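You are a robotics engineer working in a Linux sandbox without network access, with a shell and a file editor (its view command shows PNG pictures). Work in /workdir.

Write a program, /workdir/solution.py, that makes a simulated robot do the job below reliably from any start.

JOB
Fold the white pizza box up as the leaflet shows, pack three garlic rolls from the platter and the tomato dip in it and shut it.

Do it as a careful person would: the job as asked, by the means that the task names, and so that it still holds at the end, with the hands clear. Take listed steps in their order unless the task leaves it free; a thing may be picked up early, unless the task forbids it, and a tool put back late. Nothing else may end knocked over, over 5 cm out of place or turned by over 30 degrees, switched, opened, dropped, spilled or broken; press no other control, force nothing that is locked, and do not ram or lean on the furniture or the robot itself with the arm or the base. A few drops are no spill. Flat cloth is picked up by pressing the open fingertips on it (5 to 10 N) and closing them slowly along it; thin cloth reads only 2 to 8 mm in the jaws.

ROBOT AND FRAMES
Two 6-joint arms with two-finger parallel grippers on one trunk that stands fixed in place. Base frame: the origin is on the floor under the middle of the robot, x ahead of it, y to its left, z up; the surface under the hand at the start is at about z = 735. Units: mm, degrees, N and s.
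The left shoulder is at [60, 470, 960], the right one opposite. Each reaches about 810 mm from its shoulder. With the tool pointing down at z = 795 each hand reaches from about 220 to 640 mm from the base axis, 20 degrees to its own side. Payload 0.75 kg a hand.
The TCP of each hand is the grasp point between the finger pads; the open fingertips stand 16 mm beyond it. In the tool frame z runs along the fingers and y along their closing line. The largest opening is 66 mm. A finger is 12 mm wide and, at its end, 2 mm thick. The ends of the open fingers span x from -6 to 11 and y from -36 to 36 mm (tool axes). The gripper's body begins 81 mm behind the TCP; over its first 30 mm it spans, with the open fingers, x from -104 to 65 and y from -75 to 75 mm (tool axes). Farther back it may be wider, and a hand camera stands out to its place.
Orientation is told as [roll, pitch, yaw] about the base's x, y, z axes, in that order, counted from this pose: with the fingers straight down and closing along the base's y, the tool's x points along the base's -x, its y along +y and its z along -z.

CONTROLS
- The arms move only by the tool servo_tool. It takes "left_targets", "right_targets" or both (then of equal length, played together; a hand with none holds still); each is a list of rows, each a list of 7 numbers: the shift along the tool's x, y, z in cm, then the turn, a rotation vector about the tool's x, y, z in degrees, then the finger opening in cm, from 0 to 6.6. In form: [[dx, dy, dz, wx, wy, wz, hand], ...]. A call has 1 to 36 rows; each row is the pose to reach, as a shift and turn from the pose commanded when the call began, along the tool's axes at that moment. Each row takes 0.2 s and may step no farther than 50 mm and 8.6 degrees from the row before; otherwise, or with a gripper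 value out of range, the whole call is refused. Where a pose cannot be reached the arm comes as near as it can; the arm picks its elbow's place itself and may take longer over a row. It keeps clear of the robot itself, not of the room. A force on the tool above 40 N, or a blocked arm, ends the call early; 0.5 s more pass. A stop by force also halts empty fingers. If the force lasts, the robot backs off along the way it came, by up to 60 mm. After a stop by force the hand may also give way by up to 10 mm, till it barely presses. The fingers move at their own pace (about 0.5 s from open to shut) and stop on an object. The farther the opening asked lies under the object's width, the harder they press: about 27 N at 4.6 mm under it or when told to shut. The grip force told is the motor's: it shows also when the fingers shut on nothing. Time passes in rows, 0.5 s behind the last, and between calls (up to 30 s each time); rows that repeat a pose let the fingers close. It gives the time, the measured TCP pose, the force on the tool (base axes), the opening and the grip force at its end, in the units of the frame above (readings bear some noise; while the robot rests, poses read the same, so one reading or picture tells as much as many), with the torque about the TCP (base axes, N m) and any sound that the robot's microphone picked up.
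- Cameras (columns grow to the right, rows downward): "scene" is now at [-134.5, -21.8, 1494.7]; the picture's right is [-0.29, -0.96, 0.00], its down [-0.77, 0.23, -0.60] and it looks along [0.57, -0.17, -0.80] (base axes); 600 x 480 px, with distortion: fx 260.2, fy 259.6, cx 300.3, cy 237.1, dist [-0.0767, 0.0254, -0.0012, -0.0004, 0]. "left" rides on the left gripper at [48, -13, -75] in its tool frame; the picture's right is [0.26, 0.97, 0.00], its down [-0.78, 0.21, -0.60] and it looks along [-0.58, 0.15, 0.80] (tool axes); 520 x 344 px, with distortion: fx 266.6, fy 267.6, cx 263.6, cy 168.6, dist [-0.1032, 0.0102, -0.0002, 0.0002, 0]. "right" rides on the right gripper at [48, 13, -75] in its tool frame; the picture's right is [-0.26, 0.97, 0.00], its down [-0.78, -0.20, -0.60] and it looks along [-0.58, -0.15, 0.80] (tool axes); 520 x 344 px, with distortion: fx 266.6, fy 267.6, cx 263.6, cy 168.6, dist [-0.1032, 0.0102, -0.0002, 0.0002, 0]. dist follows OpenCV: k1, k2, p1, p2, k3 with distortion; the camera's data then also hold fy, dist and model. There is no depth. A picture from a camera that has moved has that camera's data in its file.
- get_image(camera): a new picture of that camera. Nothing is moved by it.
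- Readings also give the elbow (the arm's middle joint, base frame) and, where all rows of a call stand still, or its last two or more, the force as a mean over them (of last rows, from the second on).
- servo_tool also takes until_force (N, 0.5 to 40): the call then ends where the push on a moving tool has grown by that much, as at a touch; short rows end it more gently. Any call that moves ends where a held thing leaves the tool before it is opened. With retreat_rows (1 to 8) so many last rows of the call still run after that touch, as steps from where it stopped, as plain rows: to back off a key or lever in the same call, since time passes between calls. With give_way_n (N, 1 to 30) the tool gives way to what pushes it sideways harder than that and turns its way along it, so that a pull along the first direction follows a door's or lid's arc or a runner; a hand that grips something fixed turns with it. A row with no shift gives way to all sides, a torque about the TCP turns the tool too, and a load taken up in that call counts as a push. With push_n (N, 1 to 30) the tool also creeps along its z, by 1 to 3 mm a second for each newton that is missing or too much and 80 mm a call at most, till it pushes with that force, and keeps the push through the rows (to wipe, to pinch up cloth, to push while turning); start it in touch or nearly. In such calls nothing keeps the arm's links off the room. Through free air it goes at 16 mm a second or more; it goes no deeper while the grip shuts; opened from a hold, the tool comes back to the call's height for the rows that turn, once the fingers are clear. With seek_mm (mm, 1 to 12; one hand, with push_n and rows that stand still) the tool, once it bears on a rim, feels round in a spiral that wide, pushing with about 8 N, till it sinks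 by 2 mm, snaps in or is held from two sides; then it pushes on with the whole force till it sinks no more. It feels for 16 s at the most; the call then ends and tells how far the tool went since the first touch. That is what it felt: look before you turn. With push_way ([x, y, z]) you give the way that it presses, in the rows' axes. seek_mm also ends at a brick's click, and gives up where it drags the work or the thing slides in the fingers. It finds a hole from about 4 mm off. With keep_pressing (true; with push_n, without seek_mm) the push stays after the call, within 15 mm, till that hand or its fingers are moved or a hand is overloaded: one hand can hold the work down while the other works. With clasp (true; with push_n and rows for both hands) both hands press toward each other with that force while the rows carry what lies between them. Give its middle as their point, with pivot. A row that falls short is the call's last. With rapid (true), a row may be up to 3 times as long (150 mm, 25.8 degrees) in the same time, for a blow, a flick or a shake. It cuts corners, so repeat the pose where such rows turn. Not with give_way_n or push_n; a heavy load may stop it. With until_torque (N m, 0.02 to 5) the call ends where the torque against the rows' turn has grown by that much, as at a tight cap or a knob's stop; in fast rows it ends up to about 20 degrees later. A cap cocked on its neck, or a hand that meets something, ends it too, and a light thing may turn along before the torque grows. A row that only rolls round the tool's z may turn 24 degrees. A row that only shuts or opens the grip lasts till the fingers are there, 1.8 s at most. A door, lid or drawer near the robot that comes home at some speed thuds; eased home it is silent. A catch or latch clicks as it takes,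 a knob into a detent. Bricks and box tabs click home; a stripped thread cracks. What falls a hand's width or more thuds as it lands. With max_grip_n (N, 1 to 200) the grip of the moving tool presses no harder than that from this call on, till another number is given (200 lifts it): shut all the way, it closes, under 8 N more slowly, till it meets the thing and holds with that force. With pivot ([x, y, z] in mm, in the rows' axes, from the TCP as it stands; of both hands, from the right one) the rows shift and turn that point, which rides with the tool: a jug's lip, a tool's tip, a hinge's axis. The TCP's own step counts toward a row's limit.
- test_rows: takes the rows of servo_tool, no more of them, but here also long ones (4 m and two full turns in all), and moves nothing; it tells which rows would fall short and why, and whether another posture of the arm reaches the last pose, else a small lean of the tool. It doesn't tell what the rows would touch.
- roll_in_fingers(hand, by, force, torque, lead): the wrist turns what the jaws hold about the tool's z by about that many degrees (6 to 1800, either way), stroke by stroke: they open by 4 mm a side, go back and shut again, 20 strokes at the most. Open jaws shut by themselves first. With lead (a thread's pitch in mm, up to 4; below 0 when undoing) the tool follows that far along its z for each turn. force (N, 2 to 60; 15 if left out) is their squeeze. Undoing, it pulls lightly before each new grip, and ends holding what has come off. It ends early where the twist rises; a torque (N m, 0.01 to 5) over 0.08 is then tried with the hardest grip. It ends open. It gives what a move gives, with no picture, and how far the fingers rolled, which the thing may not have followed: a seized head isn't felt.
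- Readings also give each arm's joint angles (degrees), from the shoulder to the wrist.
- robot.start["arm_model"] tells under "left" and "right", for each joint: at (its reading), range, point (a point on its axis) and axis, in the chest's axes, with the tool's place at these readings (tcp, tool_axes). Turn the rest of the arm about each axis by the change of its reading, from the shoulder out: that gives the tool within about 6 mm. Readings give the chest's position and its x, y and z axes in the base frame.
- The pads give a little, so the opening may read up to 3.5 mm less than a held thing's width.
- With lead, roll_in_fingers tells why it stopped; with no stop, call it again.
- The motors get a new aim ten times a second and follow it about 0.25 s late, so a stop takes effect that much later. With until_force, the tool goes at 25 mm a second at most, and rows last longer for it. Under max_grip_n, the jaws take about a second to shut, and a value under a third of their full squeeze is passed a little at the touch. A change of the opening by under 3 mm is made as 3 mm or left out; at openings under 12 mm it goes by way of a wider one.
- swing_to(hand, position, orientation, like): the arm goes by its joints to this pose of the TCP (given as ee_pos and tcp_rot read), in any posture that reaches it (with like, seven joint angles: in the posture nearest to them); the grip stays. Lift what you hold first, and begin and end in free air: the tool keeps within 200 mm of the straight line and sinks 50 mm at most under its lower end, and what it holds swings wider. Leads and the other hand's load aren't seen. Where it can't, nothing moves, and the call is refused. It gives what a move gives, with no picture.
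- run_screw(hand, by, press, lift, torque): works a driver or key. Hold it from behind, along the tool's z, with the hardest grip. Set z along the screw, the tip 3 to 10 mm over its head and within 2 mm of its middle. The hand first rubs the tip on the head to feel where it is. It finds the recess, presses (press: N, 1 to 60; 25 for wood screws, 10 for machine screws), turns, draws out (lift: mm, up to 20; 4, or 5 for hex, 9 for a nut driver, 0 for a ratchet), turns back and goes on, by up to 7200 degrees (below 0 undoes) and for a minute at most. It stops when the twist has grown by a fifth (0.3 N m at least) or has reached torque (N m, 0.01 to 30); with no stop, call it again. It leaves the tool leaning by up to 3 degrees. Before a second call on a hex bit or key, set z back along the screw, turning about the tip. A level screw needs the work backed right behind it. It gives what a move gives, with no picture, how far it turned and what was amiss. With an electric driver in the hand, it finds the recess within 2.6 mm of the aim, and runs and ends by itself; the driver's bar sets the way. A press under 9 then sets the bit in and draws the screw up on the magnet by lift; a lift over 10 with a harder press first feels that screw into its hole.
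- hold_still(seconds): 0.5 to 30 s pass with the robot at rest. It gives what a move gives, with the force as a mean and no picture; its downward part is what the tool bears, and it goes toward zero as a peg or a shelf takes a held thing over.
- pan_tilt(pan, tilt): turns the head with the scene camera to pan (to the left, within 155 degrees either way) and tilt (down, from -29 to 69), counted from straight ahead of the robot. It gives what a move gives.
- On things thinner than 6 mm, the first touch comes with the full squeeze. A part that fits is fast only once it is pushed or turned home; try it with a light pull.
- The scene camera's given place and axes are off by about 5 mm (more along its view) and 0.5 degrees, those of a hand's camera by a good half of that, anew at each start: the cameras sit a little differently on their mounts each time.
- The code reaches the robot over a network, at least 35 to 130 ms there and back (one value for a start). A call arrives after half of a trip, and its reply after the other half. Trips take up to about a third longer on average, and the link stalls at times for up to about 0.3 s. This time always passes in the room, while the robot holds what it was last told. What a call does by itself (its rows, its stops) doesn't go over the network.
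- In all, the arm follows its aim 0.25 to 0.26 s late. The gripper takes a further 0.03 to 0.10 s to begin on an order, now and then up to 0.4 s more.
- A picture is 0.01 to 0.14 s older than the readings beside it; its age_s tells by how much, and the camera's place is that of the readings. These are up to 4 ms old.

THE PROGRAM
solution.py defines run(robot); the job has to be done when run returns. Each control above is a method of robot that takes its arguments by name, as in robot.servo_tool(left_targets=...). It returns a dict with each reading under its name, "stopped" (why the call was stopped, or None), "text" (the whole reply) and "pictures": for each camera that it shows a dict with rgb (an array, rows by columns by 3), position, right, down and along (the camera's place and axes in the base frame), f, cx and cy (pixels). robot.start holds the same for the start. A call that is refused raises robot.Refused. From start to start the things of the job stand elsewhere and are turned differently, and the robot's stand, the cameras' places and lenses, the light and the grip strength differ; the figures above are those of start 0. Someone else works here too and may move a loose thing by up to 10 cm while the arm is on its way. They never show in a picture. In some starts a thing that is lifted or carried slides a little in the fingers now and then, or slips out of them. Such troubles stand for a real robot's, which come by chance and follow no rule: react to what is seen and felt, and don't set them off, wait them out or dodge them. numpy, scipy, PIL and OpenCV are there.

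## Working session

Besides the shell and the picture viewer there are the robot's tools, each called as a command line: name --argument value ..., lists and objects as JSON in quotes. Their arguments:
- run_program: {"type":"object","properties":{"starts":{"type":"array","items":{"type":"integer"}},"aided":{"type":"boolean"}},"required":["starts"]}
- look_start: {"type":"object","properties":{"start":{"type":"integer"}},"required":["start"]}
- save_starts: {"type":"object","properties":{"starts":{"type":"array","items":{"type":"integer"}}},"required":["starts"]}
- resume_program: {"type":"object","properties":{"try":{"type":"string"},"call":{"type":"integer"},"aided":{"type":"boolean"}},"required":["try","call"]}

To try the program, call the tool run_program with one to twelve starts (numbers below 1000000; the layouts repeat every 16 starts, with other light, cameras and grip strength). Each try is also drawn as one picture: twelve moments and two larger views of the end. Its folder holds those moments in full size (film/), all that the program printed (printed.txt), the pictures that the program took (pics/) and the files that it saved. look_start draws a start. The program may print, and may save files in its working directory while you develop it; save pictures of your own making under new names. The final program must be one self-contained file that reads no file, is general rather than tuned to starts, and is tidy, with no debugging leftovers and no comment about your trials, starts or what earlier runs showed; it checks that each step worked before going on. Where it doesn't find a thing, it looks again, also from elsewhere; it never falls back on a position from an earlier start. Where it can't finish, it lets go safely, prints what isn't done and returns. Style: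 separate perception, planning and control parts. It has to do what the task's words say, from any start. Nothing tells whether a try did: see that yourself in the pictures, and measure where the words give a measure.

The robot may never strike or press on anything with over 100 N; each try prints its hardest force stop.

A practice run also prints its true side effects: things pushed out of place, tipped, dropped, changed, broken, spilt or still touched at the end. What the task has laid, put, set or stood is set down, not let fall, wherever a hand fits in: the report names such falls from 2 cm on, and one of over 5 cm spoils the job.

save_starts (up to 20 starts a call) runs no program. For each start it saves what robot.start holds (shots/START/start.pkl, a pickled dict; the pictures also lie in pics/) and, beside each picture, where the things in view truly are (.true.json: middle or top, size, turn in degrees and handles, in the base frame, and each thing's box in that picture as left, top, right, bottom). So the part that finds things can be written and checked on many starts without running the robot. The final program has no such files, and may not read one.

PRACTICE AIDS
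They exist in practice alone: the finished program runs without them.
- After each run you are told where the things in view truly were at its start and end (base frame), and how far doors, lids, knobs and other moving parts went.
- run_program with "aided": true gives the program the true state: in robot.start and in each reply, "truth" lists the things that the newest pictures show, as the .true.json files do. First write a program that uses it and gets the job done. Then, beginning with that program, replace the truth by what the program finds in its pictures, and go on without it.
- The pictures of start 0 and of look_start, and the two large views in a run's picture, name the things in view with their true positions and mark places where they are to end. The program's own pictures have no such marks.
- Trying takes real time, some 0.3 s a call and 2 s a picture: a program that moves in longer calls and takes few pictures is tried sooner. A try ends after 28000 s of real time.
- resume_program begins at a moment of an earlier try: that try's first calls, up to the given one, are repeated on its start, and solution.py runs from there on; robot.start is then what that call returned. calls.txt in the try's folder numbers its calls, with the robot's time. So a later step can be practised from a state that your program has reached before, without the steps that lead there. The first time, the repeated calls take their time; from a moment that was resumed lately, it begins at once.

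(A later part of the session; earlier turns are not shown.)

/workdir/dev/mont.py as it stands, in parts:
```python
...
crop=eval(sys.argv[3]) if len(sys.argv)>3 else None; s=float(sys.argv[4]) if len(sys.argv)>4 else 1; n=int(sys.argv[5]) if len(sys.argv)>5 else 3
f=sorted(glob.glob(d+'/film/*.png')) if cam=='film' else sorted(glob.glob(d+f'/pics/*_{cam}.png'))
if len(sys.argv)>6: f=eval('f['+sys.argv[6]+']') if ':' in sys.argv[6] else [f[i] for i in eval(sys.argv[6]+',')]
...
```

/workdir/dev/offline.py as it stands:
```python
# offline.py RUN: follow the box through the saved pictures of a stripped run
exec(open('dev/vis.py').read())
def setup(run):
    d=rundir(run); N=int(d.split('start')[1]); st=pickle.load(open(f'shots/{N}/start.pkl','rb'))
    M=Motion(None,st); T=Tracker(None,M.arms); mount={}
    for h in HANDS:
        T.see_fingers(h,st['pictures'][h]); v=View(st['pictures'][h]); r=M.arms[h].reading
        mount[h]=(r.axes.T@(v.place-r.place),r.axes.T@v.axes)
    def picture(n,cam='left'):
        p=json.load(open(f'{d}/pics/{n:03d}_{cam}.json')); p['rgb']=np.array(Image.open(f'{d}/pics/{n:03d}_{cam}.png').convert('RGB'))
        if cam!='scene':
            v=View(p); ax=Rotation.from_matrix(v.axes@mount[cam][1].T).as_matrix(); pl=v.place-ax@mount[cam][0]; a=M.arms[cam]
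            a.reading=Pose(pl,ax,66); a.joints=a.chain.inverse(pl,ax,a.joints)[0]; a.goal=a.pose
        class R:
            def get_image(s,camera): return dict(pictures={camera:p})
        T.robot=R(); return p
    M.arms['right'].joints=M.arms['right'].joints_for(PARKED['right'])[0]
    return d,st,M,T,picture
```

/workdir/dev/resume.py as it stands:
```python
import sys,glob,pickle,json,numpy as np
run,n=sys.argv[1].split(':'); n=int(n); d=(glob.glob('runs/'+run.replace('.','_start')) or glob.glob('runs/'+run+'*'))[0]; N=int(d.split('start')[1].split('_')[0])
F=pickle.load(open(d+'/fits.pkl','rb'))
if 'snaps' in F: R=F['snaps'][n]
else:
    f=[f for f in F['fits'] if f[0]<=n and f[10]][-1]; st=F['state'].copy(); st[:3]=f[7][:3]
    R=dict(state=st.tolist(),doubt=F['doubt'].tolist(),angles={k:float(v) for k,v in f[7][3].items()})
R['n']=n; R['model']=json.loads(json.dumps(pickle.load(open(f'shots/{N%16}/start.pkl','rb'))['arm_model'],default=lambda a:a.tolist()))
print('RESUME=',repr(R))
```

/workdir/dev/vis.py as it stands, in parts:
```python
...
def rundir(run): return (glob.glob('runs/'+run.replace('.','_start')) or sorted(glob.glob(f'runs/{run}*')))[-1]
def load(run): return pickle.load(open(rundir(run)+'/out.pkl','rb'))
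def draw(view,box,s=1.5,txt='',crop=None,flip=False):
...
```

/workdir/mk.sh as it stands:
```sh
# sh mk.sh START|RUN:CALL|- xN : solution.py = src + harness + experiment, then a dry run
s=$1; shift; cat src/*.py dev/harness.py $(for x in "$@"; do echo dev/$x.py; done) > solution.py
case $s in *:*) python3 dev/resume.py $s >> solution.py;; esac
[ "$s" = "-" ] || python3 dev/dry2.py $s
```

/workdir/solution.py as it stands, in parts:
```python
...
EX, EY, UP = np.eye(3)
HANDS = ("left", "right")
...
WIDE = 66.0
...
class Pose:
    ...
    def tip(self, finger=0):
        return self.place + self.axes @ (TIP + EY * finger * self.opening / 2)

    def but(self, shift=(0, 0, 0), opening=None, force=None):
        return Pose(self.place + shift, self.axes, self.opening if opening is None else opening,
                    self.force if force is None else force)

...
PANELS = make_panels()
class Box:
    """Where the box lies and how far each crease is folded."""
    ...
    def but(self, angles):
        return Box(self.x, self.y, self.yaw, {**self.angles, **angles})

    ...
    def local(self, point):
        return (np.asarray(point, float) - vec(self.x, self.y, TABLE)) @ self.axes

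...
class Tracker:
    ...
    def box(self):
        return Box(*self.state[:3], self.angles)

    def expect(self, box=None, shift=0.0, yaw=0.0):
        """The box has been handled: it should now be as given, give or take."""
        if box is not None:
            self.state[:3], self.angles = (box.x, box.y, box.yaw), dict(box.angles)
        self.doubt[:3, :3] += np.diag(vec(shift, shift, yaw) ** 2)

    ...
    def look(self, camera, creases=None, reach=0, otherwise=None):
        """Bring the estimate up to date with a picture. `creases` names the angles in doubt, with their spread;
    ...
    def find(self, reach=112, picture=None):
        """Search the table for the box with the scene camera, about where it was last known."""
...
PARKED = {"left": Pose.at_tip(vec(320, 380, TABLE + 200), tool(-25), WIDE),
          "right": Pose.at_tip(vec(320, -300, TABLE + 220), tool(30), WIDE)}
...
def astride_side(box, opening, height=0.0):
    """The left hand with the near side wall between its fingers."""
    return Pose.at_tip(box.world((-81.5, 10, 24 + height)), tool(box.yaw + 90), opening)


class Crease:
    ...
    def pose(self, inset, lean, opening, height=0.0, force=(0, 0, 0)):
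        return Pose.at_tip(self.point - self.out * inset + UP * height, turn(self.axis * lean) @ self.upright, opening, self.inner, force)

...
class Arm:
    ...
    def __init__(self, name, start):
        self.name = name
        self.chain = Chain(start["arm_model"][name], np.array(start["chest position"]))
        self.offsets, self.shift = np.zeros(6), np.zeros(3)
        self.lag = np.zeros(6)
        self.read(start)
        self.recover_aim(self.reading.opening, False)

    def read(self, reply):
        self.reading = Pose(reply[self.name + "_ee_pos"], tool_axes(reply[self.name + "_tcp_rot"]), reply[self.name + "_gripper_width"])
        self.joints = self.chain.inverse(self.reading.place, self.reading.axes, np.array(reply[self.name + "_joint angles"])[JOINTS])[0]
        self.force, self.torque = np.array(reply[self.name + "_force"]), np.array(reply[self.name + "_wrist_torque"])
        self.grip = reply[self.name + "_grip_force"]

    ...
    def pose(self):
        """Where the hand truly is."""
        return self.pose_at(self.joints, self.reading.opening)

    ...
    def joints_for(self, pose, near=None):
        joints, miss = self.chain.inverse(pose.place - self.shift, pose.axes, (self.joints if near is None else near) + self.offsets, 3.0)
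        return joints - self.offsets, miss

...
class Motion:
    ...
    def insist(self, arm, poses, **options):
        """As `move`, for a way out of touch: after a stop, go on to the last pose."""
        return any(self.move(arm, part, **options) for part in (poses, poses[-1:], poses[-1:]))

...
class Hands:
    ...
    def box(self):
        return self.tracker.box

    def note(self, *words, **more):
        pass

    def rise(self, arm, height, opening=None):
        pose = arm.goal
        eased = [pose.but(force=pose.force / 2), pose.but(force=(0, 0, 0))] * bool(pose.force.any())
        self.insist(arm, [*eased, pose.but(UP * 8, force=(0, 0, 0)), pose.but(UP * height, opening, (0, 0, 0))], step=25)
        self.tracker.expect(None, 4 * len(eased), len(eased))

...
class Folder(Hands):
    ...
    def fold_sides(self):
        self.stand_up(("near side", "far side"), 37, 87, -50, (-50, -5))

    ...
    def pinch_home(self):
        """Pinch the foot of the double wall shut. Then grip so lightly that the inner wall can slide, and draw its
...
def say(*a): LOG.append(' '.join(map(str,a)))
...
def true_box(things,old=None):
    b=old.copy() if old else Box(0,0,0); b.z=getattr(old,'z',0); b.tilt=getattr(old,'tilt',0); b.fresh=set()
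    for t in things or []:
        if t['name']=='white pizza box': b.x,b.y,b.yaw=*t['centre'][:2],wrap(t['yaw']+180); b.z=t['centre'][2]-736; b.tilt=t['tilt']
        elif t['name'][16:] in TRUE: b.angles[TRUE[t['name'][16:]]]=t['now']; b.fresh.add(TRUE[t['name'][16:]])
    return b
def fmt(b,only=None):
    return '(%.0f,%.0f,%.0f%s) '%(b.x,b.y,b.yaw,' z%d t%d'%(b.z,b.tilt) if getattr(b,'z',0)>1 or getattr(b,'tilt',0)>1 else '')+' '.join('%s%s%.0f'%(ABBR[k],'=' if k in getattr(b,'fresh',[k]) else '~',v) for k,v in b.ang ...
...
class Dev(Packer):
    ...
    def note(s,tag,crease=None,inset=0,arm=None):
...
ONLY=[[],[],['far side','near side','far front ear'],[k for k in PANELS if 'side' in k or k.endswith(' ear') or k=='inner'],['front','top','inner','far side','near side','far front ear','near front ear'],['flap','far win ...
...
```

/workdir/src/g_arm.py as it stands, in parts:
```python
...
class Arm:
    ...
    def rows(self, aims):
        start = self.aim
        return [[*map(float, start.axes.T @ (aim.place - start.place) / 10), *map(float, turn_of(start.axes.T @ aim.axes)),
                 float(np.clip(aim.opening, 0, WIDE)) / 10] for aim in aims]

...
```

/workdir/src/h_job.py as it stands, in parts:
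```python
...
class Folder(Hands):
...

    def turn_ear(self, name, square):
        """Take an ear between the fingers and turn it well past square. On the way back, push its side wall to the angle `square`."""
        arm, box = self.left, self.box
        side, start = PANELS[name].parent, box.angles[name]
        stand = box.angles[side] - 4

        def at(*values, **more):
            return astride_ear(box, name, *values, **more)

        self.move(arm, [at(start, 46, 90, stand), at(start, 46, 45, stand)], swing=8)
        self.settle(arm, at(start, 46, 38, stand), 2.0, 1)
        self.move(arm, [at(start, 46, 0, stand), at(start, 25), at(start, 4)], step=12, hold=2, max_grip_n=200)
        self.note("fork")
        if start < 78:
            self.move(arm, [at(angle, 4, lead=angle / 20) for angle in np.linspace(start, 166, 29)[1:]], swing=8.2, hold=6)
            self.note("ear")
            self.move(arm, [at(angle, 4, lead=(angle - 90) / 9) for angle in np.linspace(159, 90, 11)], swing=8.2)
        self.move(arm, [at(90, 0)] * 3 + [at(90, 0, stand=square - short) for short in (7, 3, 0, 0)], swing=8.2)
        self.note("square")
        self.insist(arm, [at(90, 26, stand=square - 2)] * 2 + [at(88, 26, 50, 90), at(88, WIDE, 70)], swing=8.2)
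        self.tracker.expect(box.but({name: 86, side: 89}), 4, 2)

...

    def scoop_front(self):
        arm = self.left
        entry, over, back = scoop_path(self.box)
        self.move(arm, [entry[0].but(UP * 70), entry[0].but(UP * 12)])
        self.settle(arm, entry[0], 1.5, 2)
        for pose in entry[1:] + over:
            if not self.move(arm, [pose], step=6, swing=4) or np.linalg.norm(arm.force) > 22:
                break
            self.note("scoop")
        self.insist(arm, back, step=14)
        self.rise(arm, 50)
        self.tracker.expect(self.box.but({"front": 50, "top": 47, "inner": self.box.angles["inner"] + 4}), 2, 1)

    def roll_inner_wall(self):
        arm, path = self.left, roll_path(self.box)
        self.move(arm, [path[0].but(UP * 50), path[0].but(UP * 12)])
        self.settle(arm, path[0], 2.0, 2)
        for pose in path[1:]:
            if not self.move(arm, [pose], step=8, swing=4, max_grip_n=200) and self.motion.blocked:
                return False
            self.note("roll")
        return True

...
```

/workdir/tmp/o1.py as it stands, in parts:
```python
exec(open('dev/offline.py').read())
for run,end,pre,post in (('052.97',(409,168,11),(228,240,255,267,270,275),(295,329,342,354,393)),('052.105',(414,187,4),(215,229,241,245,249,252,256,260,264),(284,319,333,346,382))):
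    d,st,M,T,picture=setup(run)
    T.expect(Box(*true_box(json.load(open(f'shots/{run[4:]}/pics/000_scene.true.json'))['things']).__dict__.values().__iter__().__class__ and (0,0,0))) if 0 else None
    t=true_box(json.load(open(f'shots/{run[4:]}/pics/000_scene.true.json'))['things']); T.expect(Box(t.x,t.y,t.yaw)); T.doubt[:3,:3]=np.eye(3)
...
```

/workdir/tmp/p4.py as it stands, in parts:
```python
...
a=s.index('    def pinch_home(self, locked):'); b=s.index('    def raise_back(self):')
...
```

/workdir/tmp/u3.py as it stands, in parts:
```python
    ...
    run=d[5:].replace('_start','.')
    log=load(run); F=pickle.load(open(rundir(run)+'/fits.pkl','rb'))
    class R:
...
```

```bash
cd /workdir && cat > dev/resume2.py <<'EOF'
# resume2.py 052.105:256 : a RESUME block for a stripped run, from its pictures
exec(open('dev/offline.py').read())
run,n=sys.argv[1].split(':'); n=int(n)
end,pre,post={'052.97':((409,186,13),(267,270,275),295),'052.105':((418,205,6),(245,252,260,264),284)}[run]
d,st,M,T,picture=setup(run)
t=true_box(json.load(open(f'shots/{run[4:]}/pics/000_scene.true.json'))['things']); T.expect(Box(t.x,t.y,t.yaw)); T.find(168,st['pictures']['scene'])
for cam in HANDS:
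    for k in sorted(int(f.split('/')[-1][:3]) for f in glob.glob(d+f'/pics/*_{cam}.png'))[1:3]:
        picture(k,cam); print('#',k,cam,T.look(cam,reach=60),fmt(T.box))
M.arms['right'].joints=M.arms['right'].joints_for(PARKED['right'])[0]
T.expect(Box(*end).but({**{k:89 for k in PANELS if 'side' in k or k.endswith(' ear')},'inner':12}),30,5)
for k in pre:
    picture(k); print('#',k,T.look('left',{'inner':6,'near side':3,'far side':3},reach=18),fmt(T.box)); T.expect(None,3,1)
T.expect(T.box.but({'front':50,'top':47,'inner':16}),2,1); picture(post); print('#',T.look('left',{"front": 18, "top": 15, "inner": 10}),fmt(T.box))
R=dict(state=T.state.tolist(),doubt=T.doubt.tolist(),angles={k:float(v) for k,v in T.angles.items()},n=n,model=json.loads(json.dumps(st['arm_model'],default=lambda a:a.tolist())))
print('RESUME=',repr(R))
EOF
python3 dev/resume2.py 052.105:256 > tmp/res105.py; grep '^#' tmp/res105.py; python3 dev/resume2.py 052.97:265 > tmp/res97.py; grep '^#' tmp/res97.py
cat > dev/x19.py <<'EOF'
@guarded
def run(D):
    D.only=ONLY[4]; arm=D.left; D.right.goal=D.right.goal.but(opening=0,force=-UP*26); D.right.aim.opening=0
    D.note('start'); D.note('right',arm=D.right); say('tip in estimate',D.box.local(arm.pose.tip()),fmt(D.box))
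    move=D.move
    def mv(a,poses,**k):
        r=move(a,poses,**k); D.note('  move %s'%sys._getframe(1).f_lineno); return r
    D.move=mv
    say(D.pinch_home())
    D.insist(arm, [arm.goal.but(opening=min(arm.reading.opening + 21, WIDE), force=(0, 0, 0))], hold=2, max_grip_n=200); D.note('open')
    D.rise(arm,110,WIDE); D.note('up')
    for t in D.R.log[-1][2]['truth']:
        if 'now' in t: say(t['name'],t['now'])
EOF
sh mk.sh - x19; cat tmp/res105.py >> solution.py; python3 -c "compile(open('solution.py').read(),'s','exec')"
```

```text
# 2 left True (419,271,11) 
# 5 left True (419,271,11) 
# 8 right True (422,272,11) 
# 11 right True (421,271,11) 
# 245 True (418,204,6) I=12 Sf=85 Eff=89 Ebf=89 Sn=89 Efn=89 Ebn=89
# 252 True (415,198,8) I=11 Sf=85 Eff=89 Ebf=89 Sn=90 Efn=89 Ebn=89
# 260 True (412,194,8) I=11 Sf=84 Eff=89 Ebf=89 Sn=90 Efn=89 Ebn=89
# 264 True (410,191,7) I=10 Sf=85 Eff=89 Ebf=89 Sn=90 Efn=89 Ebn=89
# True (408,194,7) F=55 T=43 I=14 Sf=85 Eff=89 Ebf=89 Sn=90 Efn=89 Ebn=89
# 2 left True (371,104,41) 
# 5 left True (372,104,41) 
# 9 right True (372,105,41) 
# 11 right True (372,106,41) 
# 267 True (400,188,12) I=10 Sf=87 Eff=89 Ebf=89 Sn=89 Efn=89 Ebn=89
# 270 True (401,189,13) I=10 Sf=86 Eff=89 Ebf=89 Sn=90 Efn=89 Ebn=89
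# 275 True (400,188,12) I=11 Sf=86 Eff=89 Ebf=89 Sn=90 Efn=89 Ebn=89
# True (399,186,12) F=48 T=46 I=18 Sf=87 Eff=89 Ebf=89 Sn=90 Efn=89 Ebn=89
```

resume_program --try "052_start105" --call 256 --aided true

```text
start 105: the program ran to its end; ended at 491 s after 12 calls; force stops 1, the hardest at 45 N; side effects: pizza box is still touched; pizza box right back ear is still touched; picture: runs/055_start105/film.png
truly, at the start (base frame, mm): white pizza box middle [423.0, 272.0, 736.0], turned -169.0 degrees; garlic roll middle [513.0, -250.0, 760.0], turned -149.0 degrees; white pizza box inside top [423.0, 270.0, 738.0], turned -169.0 degrees; garlic roll middle [434.0, -237.0, 760.0], turned 171.0 degrees; garlic roll middle [592.0, -263.0, 760.0], turned -109.0 degrees; tomato dip middle [671.0, -275.0, 760.0], turned -99.0 degrees; white pizza box right lid wing middle [367.0, 43.0, 736.0], turned to 0.0 degrees (shut 90.0, open 0.0); white pizza box right back ear middle [336.0, 146.0, 736.0], turned to 0.0 degrees (shut 90.0, open 0.0); white pizza box lid middle [462.0, 64.0, 736.0], turned to 0.0 degrees (shut 90.0, open 0.0); white pizza box back wall middle [443.0, 166.0, 736.0], turned to -0.0 degrees (shut 90.0, open 0.0); white pizza box lid flap middle [480.0, -32.0, 736.0], turned to 0.0 degrees (shut 90.0, open 0.0); white pizza box right side middle [316.0, 252.0, 736.0], turned to -0.0 degrees (shut 90.0, open 0.0); white pizza box left lid wing middle [558.0, 79.0, 736.0], turned to 0.0 degrees (shut 90.0, open 0.0); white pizza box left back ear middle [549.0, 186.0, 736.0], turned to 0.0 degrees (shut 90.0, open 0.0); platter middle [552.0, -256.0, 741.0], turned -99.0 degrees; white pizza box left side middle [529.0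, 292.0, 736.0], turned to -0.0 degrees (shut 90.0, open 0.0)
truly, at the end (base frame, mm): white pizza box middle [408.0, 191.0, 736.0], turned -174.0 degrees; garlic roll middle [513.0, -250.0, 760.0], turned -149.0 degrees; white pizza box inside top [408.0, 189.0, 738.0], turned -174.0 degrees; garlic roll middle [434.0, -237.0, 760.0], turned 171.0 degrees; garlic roll middle [592.0, -263.0, 760.0], turned -109.0 degrees; tomato dip middle [671.0, -275.0, 760.0], turned -99.0 degrees; white pizza box back wall middle [420.0, 83.0, 737.0], turned to 0.0 degrees (shut 90.0, open 0.0); white pizza box left back ear middle [470.0, 118.0, 764.0], turned to 87.8 degrees (shut 90.0, open 0.0); white pizza box right back ear middle [366.0, 105.0, 762.0], turned to 85.9 degrees (shut 90.0, open 0.0); white pizza box inner wall middle [398.0, 280.0, 795.0], turned to 65.9 degrees (shut 90.0, open 0.0); white pizza box wall top middle [396.0, 304.0, 782.0], turned to 40.8 degrees (shut 90.0, open 0.0); white pizza box left side middle [490.0, 200.0, 763.0], turned to 88.3 degrees (shut 90.0, open 0.0); white pizza box front wall middle [397.0, 288.0, 757.0], turned to 51.7 degrees (shut 90.0, open 0.0); white pizza box right side middle [328.0, 182.0, 763.0], turned to 91.7 degrees (shut 90.0, open 0.0); white pizza box left front ear middle [452.0, 275.0, 764.0], turned to 87.8 degrees (shut 90.0, open 0.0); white pizza box right front ear middle [348.0, 263.0, 762.0], turned to 88.5 degrees (shut 90.0, open 0.0)
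truly, parts that move: white pizza box right lid wing turns from 90 (shut) to 0 (open) degrees: 0 at the start, 0 to 0.9 on the way, 0.8 at the end; white pizza box right back ear turns from 90 (shut) to 0 (open) degrees: 0 at the start, -78.9 to 161 on the way, 85.9 at the end; white pizza box lid turns from 90 (shut) to 0 (open) degrees: 0 at the start, -0.2 to 0.7 on the way, -0 at the end; white pizza box back wall turns from 90 (shut) to 0 (open) degrees: -0 at the start, -0.7 to 11.1 on the way, 0 at the end; white pizza box lid flap turns from 90 (shut) to 0 (open) degrees: 0 at the start, 0 to 0.3 on the way, 0.3 at the end; white pizza box right side turns from 90 (shut) to 0 (open) degrees: -0 at the start, -0 to 161.7 on the way, 91.7 at the end; white pizza box left lid wing turns from 90 (shut) to 0 (open) degrees: 0 at the start, 0 to 0.1 on the way, 0.1 at the end; white pizza box left back ear turns from 90 (shut) to 0 (open) degrees: 0 at the start, -78.9 to 161.3 on the way, 87.8 at the end
white pizza box right front ear 88.5
```

```bash
cd /workdir; cut -c1-170 runs/055_start105/log.txt | head -24; python3 - <<'EOF'
exec(open('dev/vis.py').read())
log=load('055.105')
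for name,k,r,st in log:
    print({t['name'][16:]:t['now'] for t in r['truth'] if 'now' in t and any(x in t['name'] for x in ('side','front','top','inner'))}.values(), r.get('right_force'))
print([t['name'][16:] for t in log[0][2]['truth'] if 'now' in t and any(x in t['name'] for x in ('side','front','top','inner'))])
EOF
```

```text
256 473s start tip [ 1 68 10] F [-2  1  1] T [-0.1 -0.  -0. ] g 30/1 | (409,190,6) F=90 T=71 I=86 Sf=88 Eff=91 Sn=92 Efn=90
256 473s right tip [ 11 -53   8] F [ 2  3 24] T [-0.1  0.4  0. ] g 0/25 | (409,190,6) F=90 T=71 I=86 Sf=88 Eff=91 Sn=92 Efn=90
tip in estimate [ 2.6 64.1 10. ] (408,194,7) F=55 T=43 I=14 Sf=85 Eff=89 Ebf=89 Sn=90 Efn=89 Ebn=89
257 474s   move 1629 tip [-3 73  6] F [ 0 -1  2] T [-0.1 -0.1 -0. ] g 26/1 | (409,190,6) F=90 T=71 I=94 Sf=88 Eff=91 Sn=92 Efn=90
257 474s shut tip [-3 73  6] F [ 0 -1  2] T [-0.1 -0.1 -0. ] g 26/1 | (409,190,6) F=90 T=71 I=94 Sf=88 Eff=91 Sn=92 Efn=90
258 476s   move 1629 tip [-4 75  5] F [ 2 -5  0] T [0.  0.  0.1] g 20/1 | (409,190,6) F=89 T=71 I=100 Sf=88 Eff=90 Sn=92 Efn=90
258 476s shut tip [-4 75  5] F [ 2 -5  0] T [0.  0.  0.1] g 20/1 | (409,190,6) F=89 T=71 I=100 Sf=88 Eff=90 Sn=92 Efn=90
259 477s   move 1629 tip [-4 77  5] F [ 3 -6 -3] T [-0.1 -0.1  0. ] g 10/3 | (409,190,6) F=90 T=69 I=110 Sf=88 Eff=90 Sn=92 Efn=90
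259 477s shut tip [-4 77  5] F [ 3 -6 -3] T [-0.1 -0.1  0. ] g 10/3 | (409,190,6) F=90 T=69 I=110 Sf=88 Eff=90 Sn=92 Efn=90
260 478s   move 1629 tip [-4 78  5] F [ 3 -7  0] T [0.  0.1 0.1] g 8/31 | (409,190,6) F=90 T=69 I=111 Sf=88 Eff=90 Sn=92 Efn=90
260 478s shut tip [-4 78  5] F [ 3 -7  0] T [0.  0.1 0.1] g 8/31 | (409,190,6) F=90 T=69 I=111 Sf=88 Eff=90 Sn=92 Efn=90
261 480s   move 1629 tip [-4 78  5] F [ 3 -8  0] T [0.  0.1 0.1] g 8/31 | (409,190,6) F=90 T=69 I=111 Sf=88 Eff=90 Sn=92 Efn=90
261 480s shut tip [-4 78  5] F [ 3 -8  0] T [0.  0.1 0.1] g 8/31 | (409,190,6) F=90 T=69 I=111 Sf=88 Eff=90 Sn=92 Efn=90
262 481s   move 1635 tip [-4 78  6] F [ 4 -6  0] T [-0. -0.  0.] g 9/6 | (409,190,6) F=90 T=69 I=111 Sf=88 Eff=90 Sn=92 Efn=90
263 483s   move 1640 tip [-4 78  6] F [ 4 -7 -1] T [0. 0. 0.] g 9/6 | (409,190,6) F=90 T=69 I=111 Sf=88 Eff=90 Sn=92 Efn=90
263 483s sink tip [-4 78  6] F [ 4 -7 -1] T [0. 0. 0.] g 9/6 | (409,190,6) F=90 T=69 I=111 Sf=88 Eff=90 Sn=92 Efn=90
264 484s   move 1640 tip [-4 78  6] F [ 5 -8  0] T [-0.1 -0.1  0.1] g 9/6 | (409,190,6) F=90 T=69 I=111 Sf=88 Eff=90 Sn=92 Efn=90
264 484s sink tip [-4 78  6] F [ 5 -8  0] T [-0.1 -0.1  0.1] g 9/6 | (409,190,6) F=90 T=69 I=111 Sf=88 Eff=90 Sn=92 Efn=90
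265 486s   move 1640 tip [-3 77  6] F [ 5 -8  1] T [-0.1 -0.2  0. ] g 9/6 | (408,191,6) F=90 T=69 I=111 Sf=88 Eff=90 Sn=92 Efn=90
265 486s sink tip [-3 77  6] F [ 5 -8  1] T [-0.1 -0.2  0. ] g 9/6 | (408,191,6) F=90 T=69 I=111 Sf=88 Eff=90 Sn=92 Efn=90
266 488s   move 1640 tip [-4 77  5] F [ 4 -8  4] T [-0.1 -0.1  0.1] g 9/5 | (408,191,6) F=90 T=69 I=111 Sf=88 Eff=90 Sn=92 Efn=90
266 488s sink tip [-4 77  5] F [ 4 -8  4] T [-0.1 -0.1  0.1] g 9/5 | (408,191,6) F=90 T=69 I=111 Sf=88 Eff=90 Sn=92 Efn=90
True
267 489s open tip [-4 85  6] F [ 0 -1 -2] T [ 0.  0. -0.] g 30/1 | (408,191,6) F=90 T=68 I=109 Sf=88 Eff=90 Sn=92 Efn=90
dict_values([86.2, 89.9, 71.2, 91.3, 89.6, 87.9, 91.5]) [1.7, 3.0, 23.5]
dict_values([89.8, 94.4, 71.2, 89.6, 90.7, 88.0, 91.5]) [1.6, 2.9, 24.0]
dict_values([89.2, 100.0, 71.3, 89.6, 89.7, 88.1, 91.6]) [1.5, 3.0, 24.0]
dict_values([89.9, 109.6, 69.2, 89.6, 89.9, 88.2, 91.6]) [1.5, 2.5, 23.0]
dict_values([90.0, 110.8, 69.3, 89.6, 89.6, 88.3, 91.6]) [1.0, 2.1, 23.8]
dict_values([90.0, 110.9, 69.2, 89.6, 89.6, 88.3, 91.6]) [1.7, 2.6, 23.3]
dict_values([90.0, 110.9, 69.1, 89.6, 89.6, 88.3, 91.6]) [0.7, 3.0, 24.1]
dict_values([90.0, 110.9, 69.1, 89.6, 89.6, 88.3, 91.6]) [1.7, 3.2, 22.3]
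dict_values([90.0, 110.9, 69.1, 89.6, 89.6, 88.3, 91.6]) [2.6, 2.7, 23.0]
dict_values([90.0, 110.9, 69.1, 89.6, 89.6, 88.3, 91.6]) [2.6, 3.6, 23.2]
dict_values([90.0, 110.9, 69.1, 89.6, 89.6, 88.3, 91.6]) [1.3, 3.3, 23.0]
dict_values([89.9, 109.4, 68.0, 89.6, 89.6, 88.3, 91.6]) [0.4, 1.0, 24.6]
dict_values([65.9, 40.8, 88.3, 51.7, 91.7, 87.8, 88.5]) [2.1, 0.9, 24.4]
['inner wall', 'front wall', 'wall top', 'left front ear', 'right front ear', 'left side', 'right side']
```

```bash
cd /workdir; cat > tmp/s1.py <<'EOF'
exec(open('dev/vis.py').read())
import os
for d in sorted(glob.glob('runs/04[3457]_*'))+sorted(glob.glob('runs/054_*')):
    run=d[5:].replace('_start','.')
    if not os.path.exists(d+'/out.pkl'): continue
    log=load(run); F=pickle.load(open(d+'/fits.pkl','rb')); t=None; rows=[]
    for i,(name,k,r,st) in enumerate(log):
        t=true_box(r.get('truth'),t); rows.append((' '.join(st or []),dict(t.angles),r.get('text','')))
    sc=[i for i,r in enumerate(rows) if 'scoop_front' in r[0]]; ro=[i for i,r in enumerate(rows) if 'roll_inner' in r[0]]
    if not sc or not ro: continue
    ro=[i for j,i in enumerate(ro) if i-ro[0]-j<3]
    a=rows[sc[0]][1]; est=F['snaps'][sc[0]]['angles']; b=rows[ro[0]][1]; c=rows[ro[-1]][1]
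    ears=sum('turn_ear' in r[0] for r in rows)
    clicks=[i for i,r in enumerate(rows) if 'click' in r[2].split('heard')[-1] and 'heard' in r[2]]
    print('%-8s Sn %.1f (est %.1f) Sf %.1f (est %.1f) | scoop Tmax %3.0f -> %.1f %.1f | roll end T %3.0f I %3.0f -> %.1f %.1f | earcalls %d click %s'%(run,a['near side'],est['near side'],a['far side'],est['far side'],max(rows[i][1]['top'] for i in sc if i<ro[0]),b['near side'],b['far side'],c['top'],c['inner'],c['near side'],c['far side'],ears,clicks[0]-ro[-1] if clicks else None))
EOF
python3 tmp/s1.py
```

```text
043.11   Sn 92.0 (est 93.0) Sf 91.9 (est 91.5) | scoop Tmax  68 -> 92.0 91.4 | roll end T  19 I  74 -> 91.9 91.9 | earcalls 31 click None
043.13   Sn 91.8 (est 92.3) Sf 86.2 (est 86.3) | scoop Tmax  97 -> 91.4 90.4 | roll end T  80 I  99 -> 91.4 90.4 | earcalls 33 click -1
043.20   Sn 91.8 (est 93.0) Sf 86.8 (est 86.6) | scoop Tmax  92 -> 91.4 89.7 | roll end T  82 I  98 -> 91.4 90.0 | earcalls 31 click -5
043.3    Sn 91.6 (est 93.3) Sf 88.3 (est 88.4) | scoop Tmax  98 -> 91.4 90.0 | roll end T  80 I  99 -> 91.3 90.0 | earcalls 37 click -3
043.7    Sn 91.5 (est 93.3) Sf 90.1 (est 90.4) | scoop Tmax  97 -> 91.4 90.1 | roll end T  80 I  99 -> 91.4 90.1 | earcalls 35 click -4
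043.8    Sn 91.3 (est 92.9) Sf 89.8 (est 89.5) | scoop Tmax  97 -> 91.2 90.0 | roll end T  80 I  99 -> 91.2 90.0 | earcalls 35 click -2
044.16   Sn 88.9 (est 84.6) Sf 87.8 (est 87.9) | scoop Tmax  97 -> 88.5 90.0 | roll end T  98 I  59 -> 90.2 90.0 | earcalls 33 click 12
044.17   Sn 86.2 (est 86.6) Sf 89.0 (est 88.6) | scoop Tmax  96 -> 86.5 90.0 | roll end T  97 I  58 -> 90.1 90.0 | earcalls 33 click 6
044.18   Sn 92.0 (est 90.7) Sf 76.6 (est 77.4) | scoop Tmax  12 -> 90.1 76.6 | roll end T   7 I  18 -> 89.6 76.6 | earcalls 33 click None
044.21   Sn 84.6 (est 83.8) Sf 84.5 (est 83.9) | scoop Tmax  62 -> 84.3 84.5 | roll end T  53 I 103 -> 86.5 86.5 | earcalls 35 click None
044.22   Sn 90.9 (est 91.9) Sf 82.0 (est 82.5) | scoop Tmax  92 -> 90.9 84.2 | roll end T  97 I  58 -> 90.9 90.1 | earcalls 31 click 13
044.24   Sn 91.7 (est 91.2) Sf 83.4 (est 83.1) | scoop Tmax  71 -> 91.6 83.4 | roll end T  76 I  81 -> 91.5 88.1 | earcalls 35 click 18
044.25   Sn 91.0 (est 92.5) Sf 78.5 (est 79.1) | scoop Tmax  26 -> 90.0 81.2 | roll end T  37 I 116 -> 89.9 86.3 | earcalls 33 click None
044.27   Sn 87.1 (est 84.4) Sf 84.1 (est 84.9) | scoop Tmax  85 -> 86.5 84.2 | roll end T  96 I  57 -> 90.0 90.0 | earcalls 29 click 20
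044.28   Sn 90.5 (est 91.7) Sf 79.8 (est 79.3) | scoop Tmax  36 -> 89.6 82.1 | roll end T  34 I 122 -> 89.4 86.7 | earcalls 35 click None
044.29   Sn 91.4 (est 91.7) Sf 80.5 (est 80.9) | scoop Tmax  42 -> 89.6 83.0 | roll end T  38 I 115 -> 89.4 86.2 | earcalls 32 click None
044.30   Sn 84.8 (est 85.4) Sf 82.4 (est 82.4) | scoop Tmax  60 -> 84.2 83.2 | roll end T  13 I 111 -> 88.4 88.4 | earcalls 32 click None
044.31   Sn 92.0 (est 92.5) Sf 84.7 (est 85.3) | scoop Tmax  92 -> 91.4 89.4 | roll end T  97 I  58 -> 91.4 90.0 | earcalls 33 click 6
045.34   Sn 91.9 (est 92.7) Sf 88.4 (est 88.6) | scoop Tmax  91 -> 91.4 89.2 | roll end T  97 I  58 -> 91.4 90.0 | earcalls 39 click 5
045.35   Sn 92.0 (est 93.2) Sf 89.9 (est 90.6) | scoop Tmax  77 -> 91.8 89.9 | roll end T  97 I  57 -> 91.5 90.0 | earcalls 42 click 18
045.36   Sn 91.3 (est 92.1) Sf 89.4 (est 89.4) | scoop Tmax  96 -> 90.9 89.5 | roll end T  98 I  56 -> 90.9 90.0 | earcalls 42 click 20
045.37   Sn 91.9 (est 92.9) Sf 88.7 (est 87.9) | scoop Tmax  94 -> 91.5 89.8 | roll end T  97 I  60 -> 91.4 90.0 | earcalls 37 click 10
045.39   Sn 89.6 (est 90.3) Sf 89.5 (est 90.0) | scoop Tmax  92 -> 89.7 89.5 | roll end T  98 I  57 -> 90.0 90.0 | earcalls 35 click 18
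045.41   Sn 89.0 (est 89.5) Sf 88.5 (est 88.0) | scoop Tmax  97 -> 89.2 89.3 | roll end T  98 I  56 -> 90.0 90.0 | earcalls 37 click 12
045.42   Sn 91.9 (est 92.6) Sf 90.3 (est 90.5) | scoop Tmax  98 -> 91.4 90.3 | roll end T  98 I  56 -> 91.4 90.3 | earcalls 42 click 20
045.43   Sn 91.9 (est 92.7) Sf 86.2 (est 86.8) | scoop Tmax  98 -> 91.4 90.1 | roll end T  97 I  56 -> 91.4 90.0 | earcalls 33 click 22
045.44   Sn 90.4 (est 90.3) Sf 89.3 (est 88.9) | scoop Tmax  97 -> 90.3 90.0 | roll end T  98 I  58 -> 90.3 90.0 | earcalls 44 click 8
045.45   Sn 91.4 (est 92.3) Sf 88.7 (est 88.8) | scoop Tmax  97 -> 91.4 90.0 | roll end T  98 I  56 -> 91.3 90.1 | earcalls 37 click None
045.46   Sn 90.5 (est 89.9) Sf 90.7 (est 90.8) | scoop Tmax  97 -> 90.1 90.6 | roll end T  98 I  56 -> 90.1 90.6 | earcalls 39 click 22
045.47   Sn 89.9 (est 90.6) Sf 88.2 (est 88.3) | scoop Tmax  96 -> 89.9 89.5 | roll end T  97 I  55 -> 90.0 90.1 | earcalls 37 click None
047.48   Sn 91.3 (est 91.1) Sf 90.1 (est 90.1) | scoop Tmax  97 -> 91.1 90.1 | roll end T  98 I  56 -> 91.0 90.1 | earcalls 42 click 33
047.49   Sn 92.0 (est 92.2) Sf 87.0 (est 86.5) | scoop Tmax   8 -> 92.0 86.8 | roll end T  10 I  20 -> 92.0 86.8 | earcalls 39 click None
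047.51   Sn 91.9 (est 94.2) Sf 91.3 (est 91.7) | scoop Tmax  97 -> 91.4 91.3 | roll end T  98 I  58 -> 91.4 91.3 | earcalls 52 click 15
047.53   Sn 91.9 (est 92.6) Sf 86.0 (est 85.3) | scoop Tmax  93 -> 91.4 89.9 | roll end T  98 I  58 -> 91.4 90.0 | earcalls 41 click 22
047.54   Sn 91.6 (est 92.7) Sf 87.7 (est 88.2) | scoop Tmax  96 -> 90.5 89.6 | roll end T  97 I  58 -> 90.4 90.0 | earcalls 37 click 35
047.55   Sn 91.2 (est 91.9) Sf 86.2 (est 86.7) | scoop Tmax  98 -> 90.6 90.2 | roll end T  98 I  55 -> 90.5 90.2 | earcalls 44 click 13
047.56   Sn 91.6 (est 92.4) Sf 90.0 (est 90.3) | scoop Tmax  98 -> 91.4 90.0 | roll end T  98 I  56 -> 91.4 90.0 | earcalls 44 click 38
047.57   Sn 92.0 (est 92.6) Sf 89.6 (est 89.1) | scoop Tmax  10 -> 92.0 89.4 | roll end T  14 I 139 -> 92.0 89.9 | earcalls 39 click None
047.58   Sn 90.8 (est 91.7) Sf 90.4 (est 90.0) | scoop Tmax  96 -> 90.7 90.4 | roll end T  98 I  56 -> 90.7 90.4 | earcalls 33 click 13
047.61   Sn 92.0 (est 92.6) Sf 86.7 (est 86.9) | scoop Tmax  89 -> 91.5 89.2 | roll end T  98 I  55 -> 91.4 90.0 | earcalls 39 click 15
047.63   Sn 90.6 (est 91.9) Sf 91.1 (est 91.2) | scoop Tmax  97 -> 90.0 90.6 | roll end T  97 I  57 -> 90.0 90.5 | earcalls 54 click 33
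047.79   Sn 91.2 (est 91.9) Sf 86.5 (est 86.8) | scoop Tmax  87 -> 90.8 89.0 | roll end T  98 I  58 -> 90.8 90.0 | earcalls 37 click 13
054.105  Sn 90.6 (est 91.4) Sf 90.1 (est 89.8) | scoop Tmax  98 -> 90.6 89.9 | roll end T  97 I  57 -> 90.5 90.0 | earcalls 42 click 18
054.97   Sn 92.0 (est 92.9) Sf 90.0 (est 90.1) | scoop Tmax  89 -> 91.5 89.7 | roll end T  98 I  55 -> 91.4 90.0 | earcalls 42 click 16
```

```bash
cd /workdir && cp old/solution_052.py solution.py && wc -l src/*.py
```

```text
   85 src/a_geom.py
   99 src/b_model.py
  351 src/c_vision.py
   70 src/c_wares.py
  128 src/e_track.py
  277 src/f_plan.py
  225 src/g_arm.py
  705 src/h_job.py
 1940 total
```

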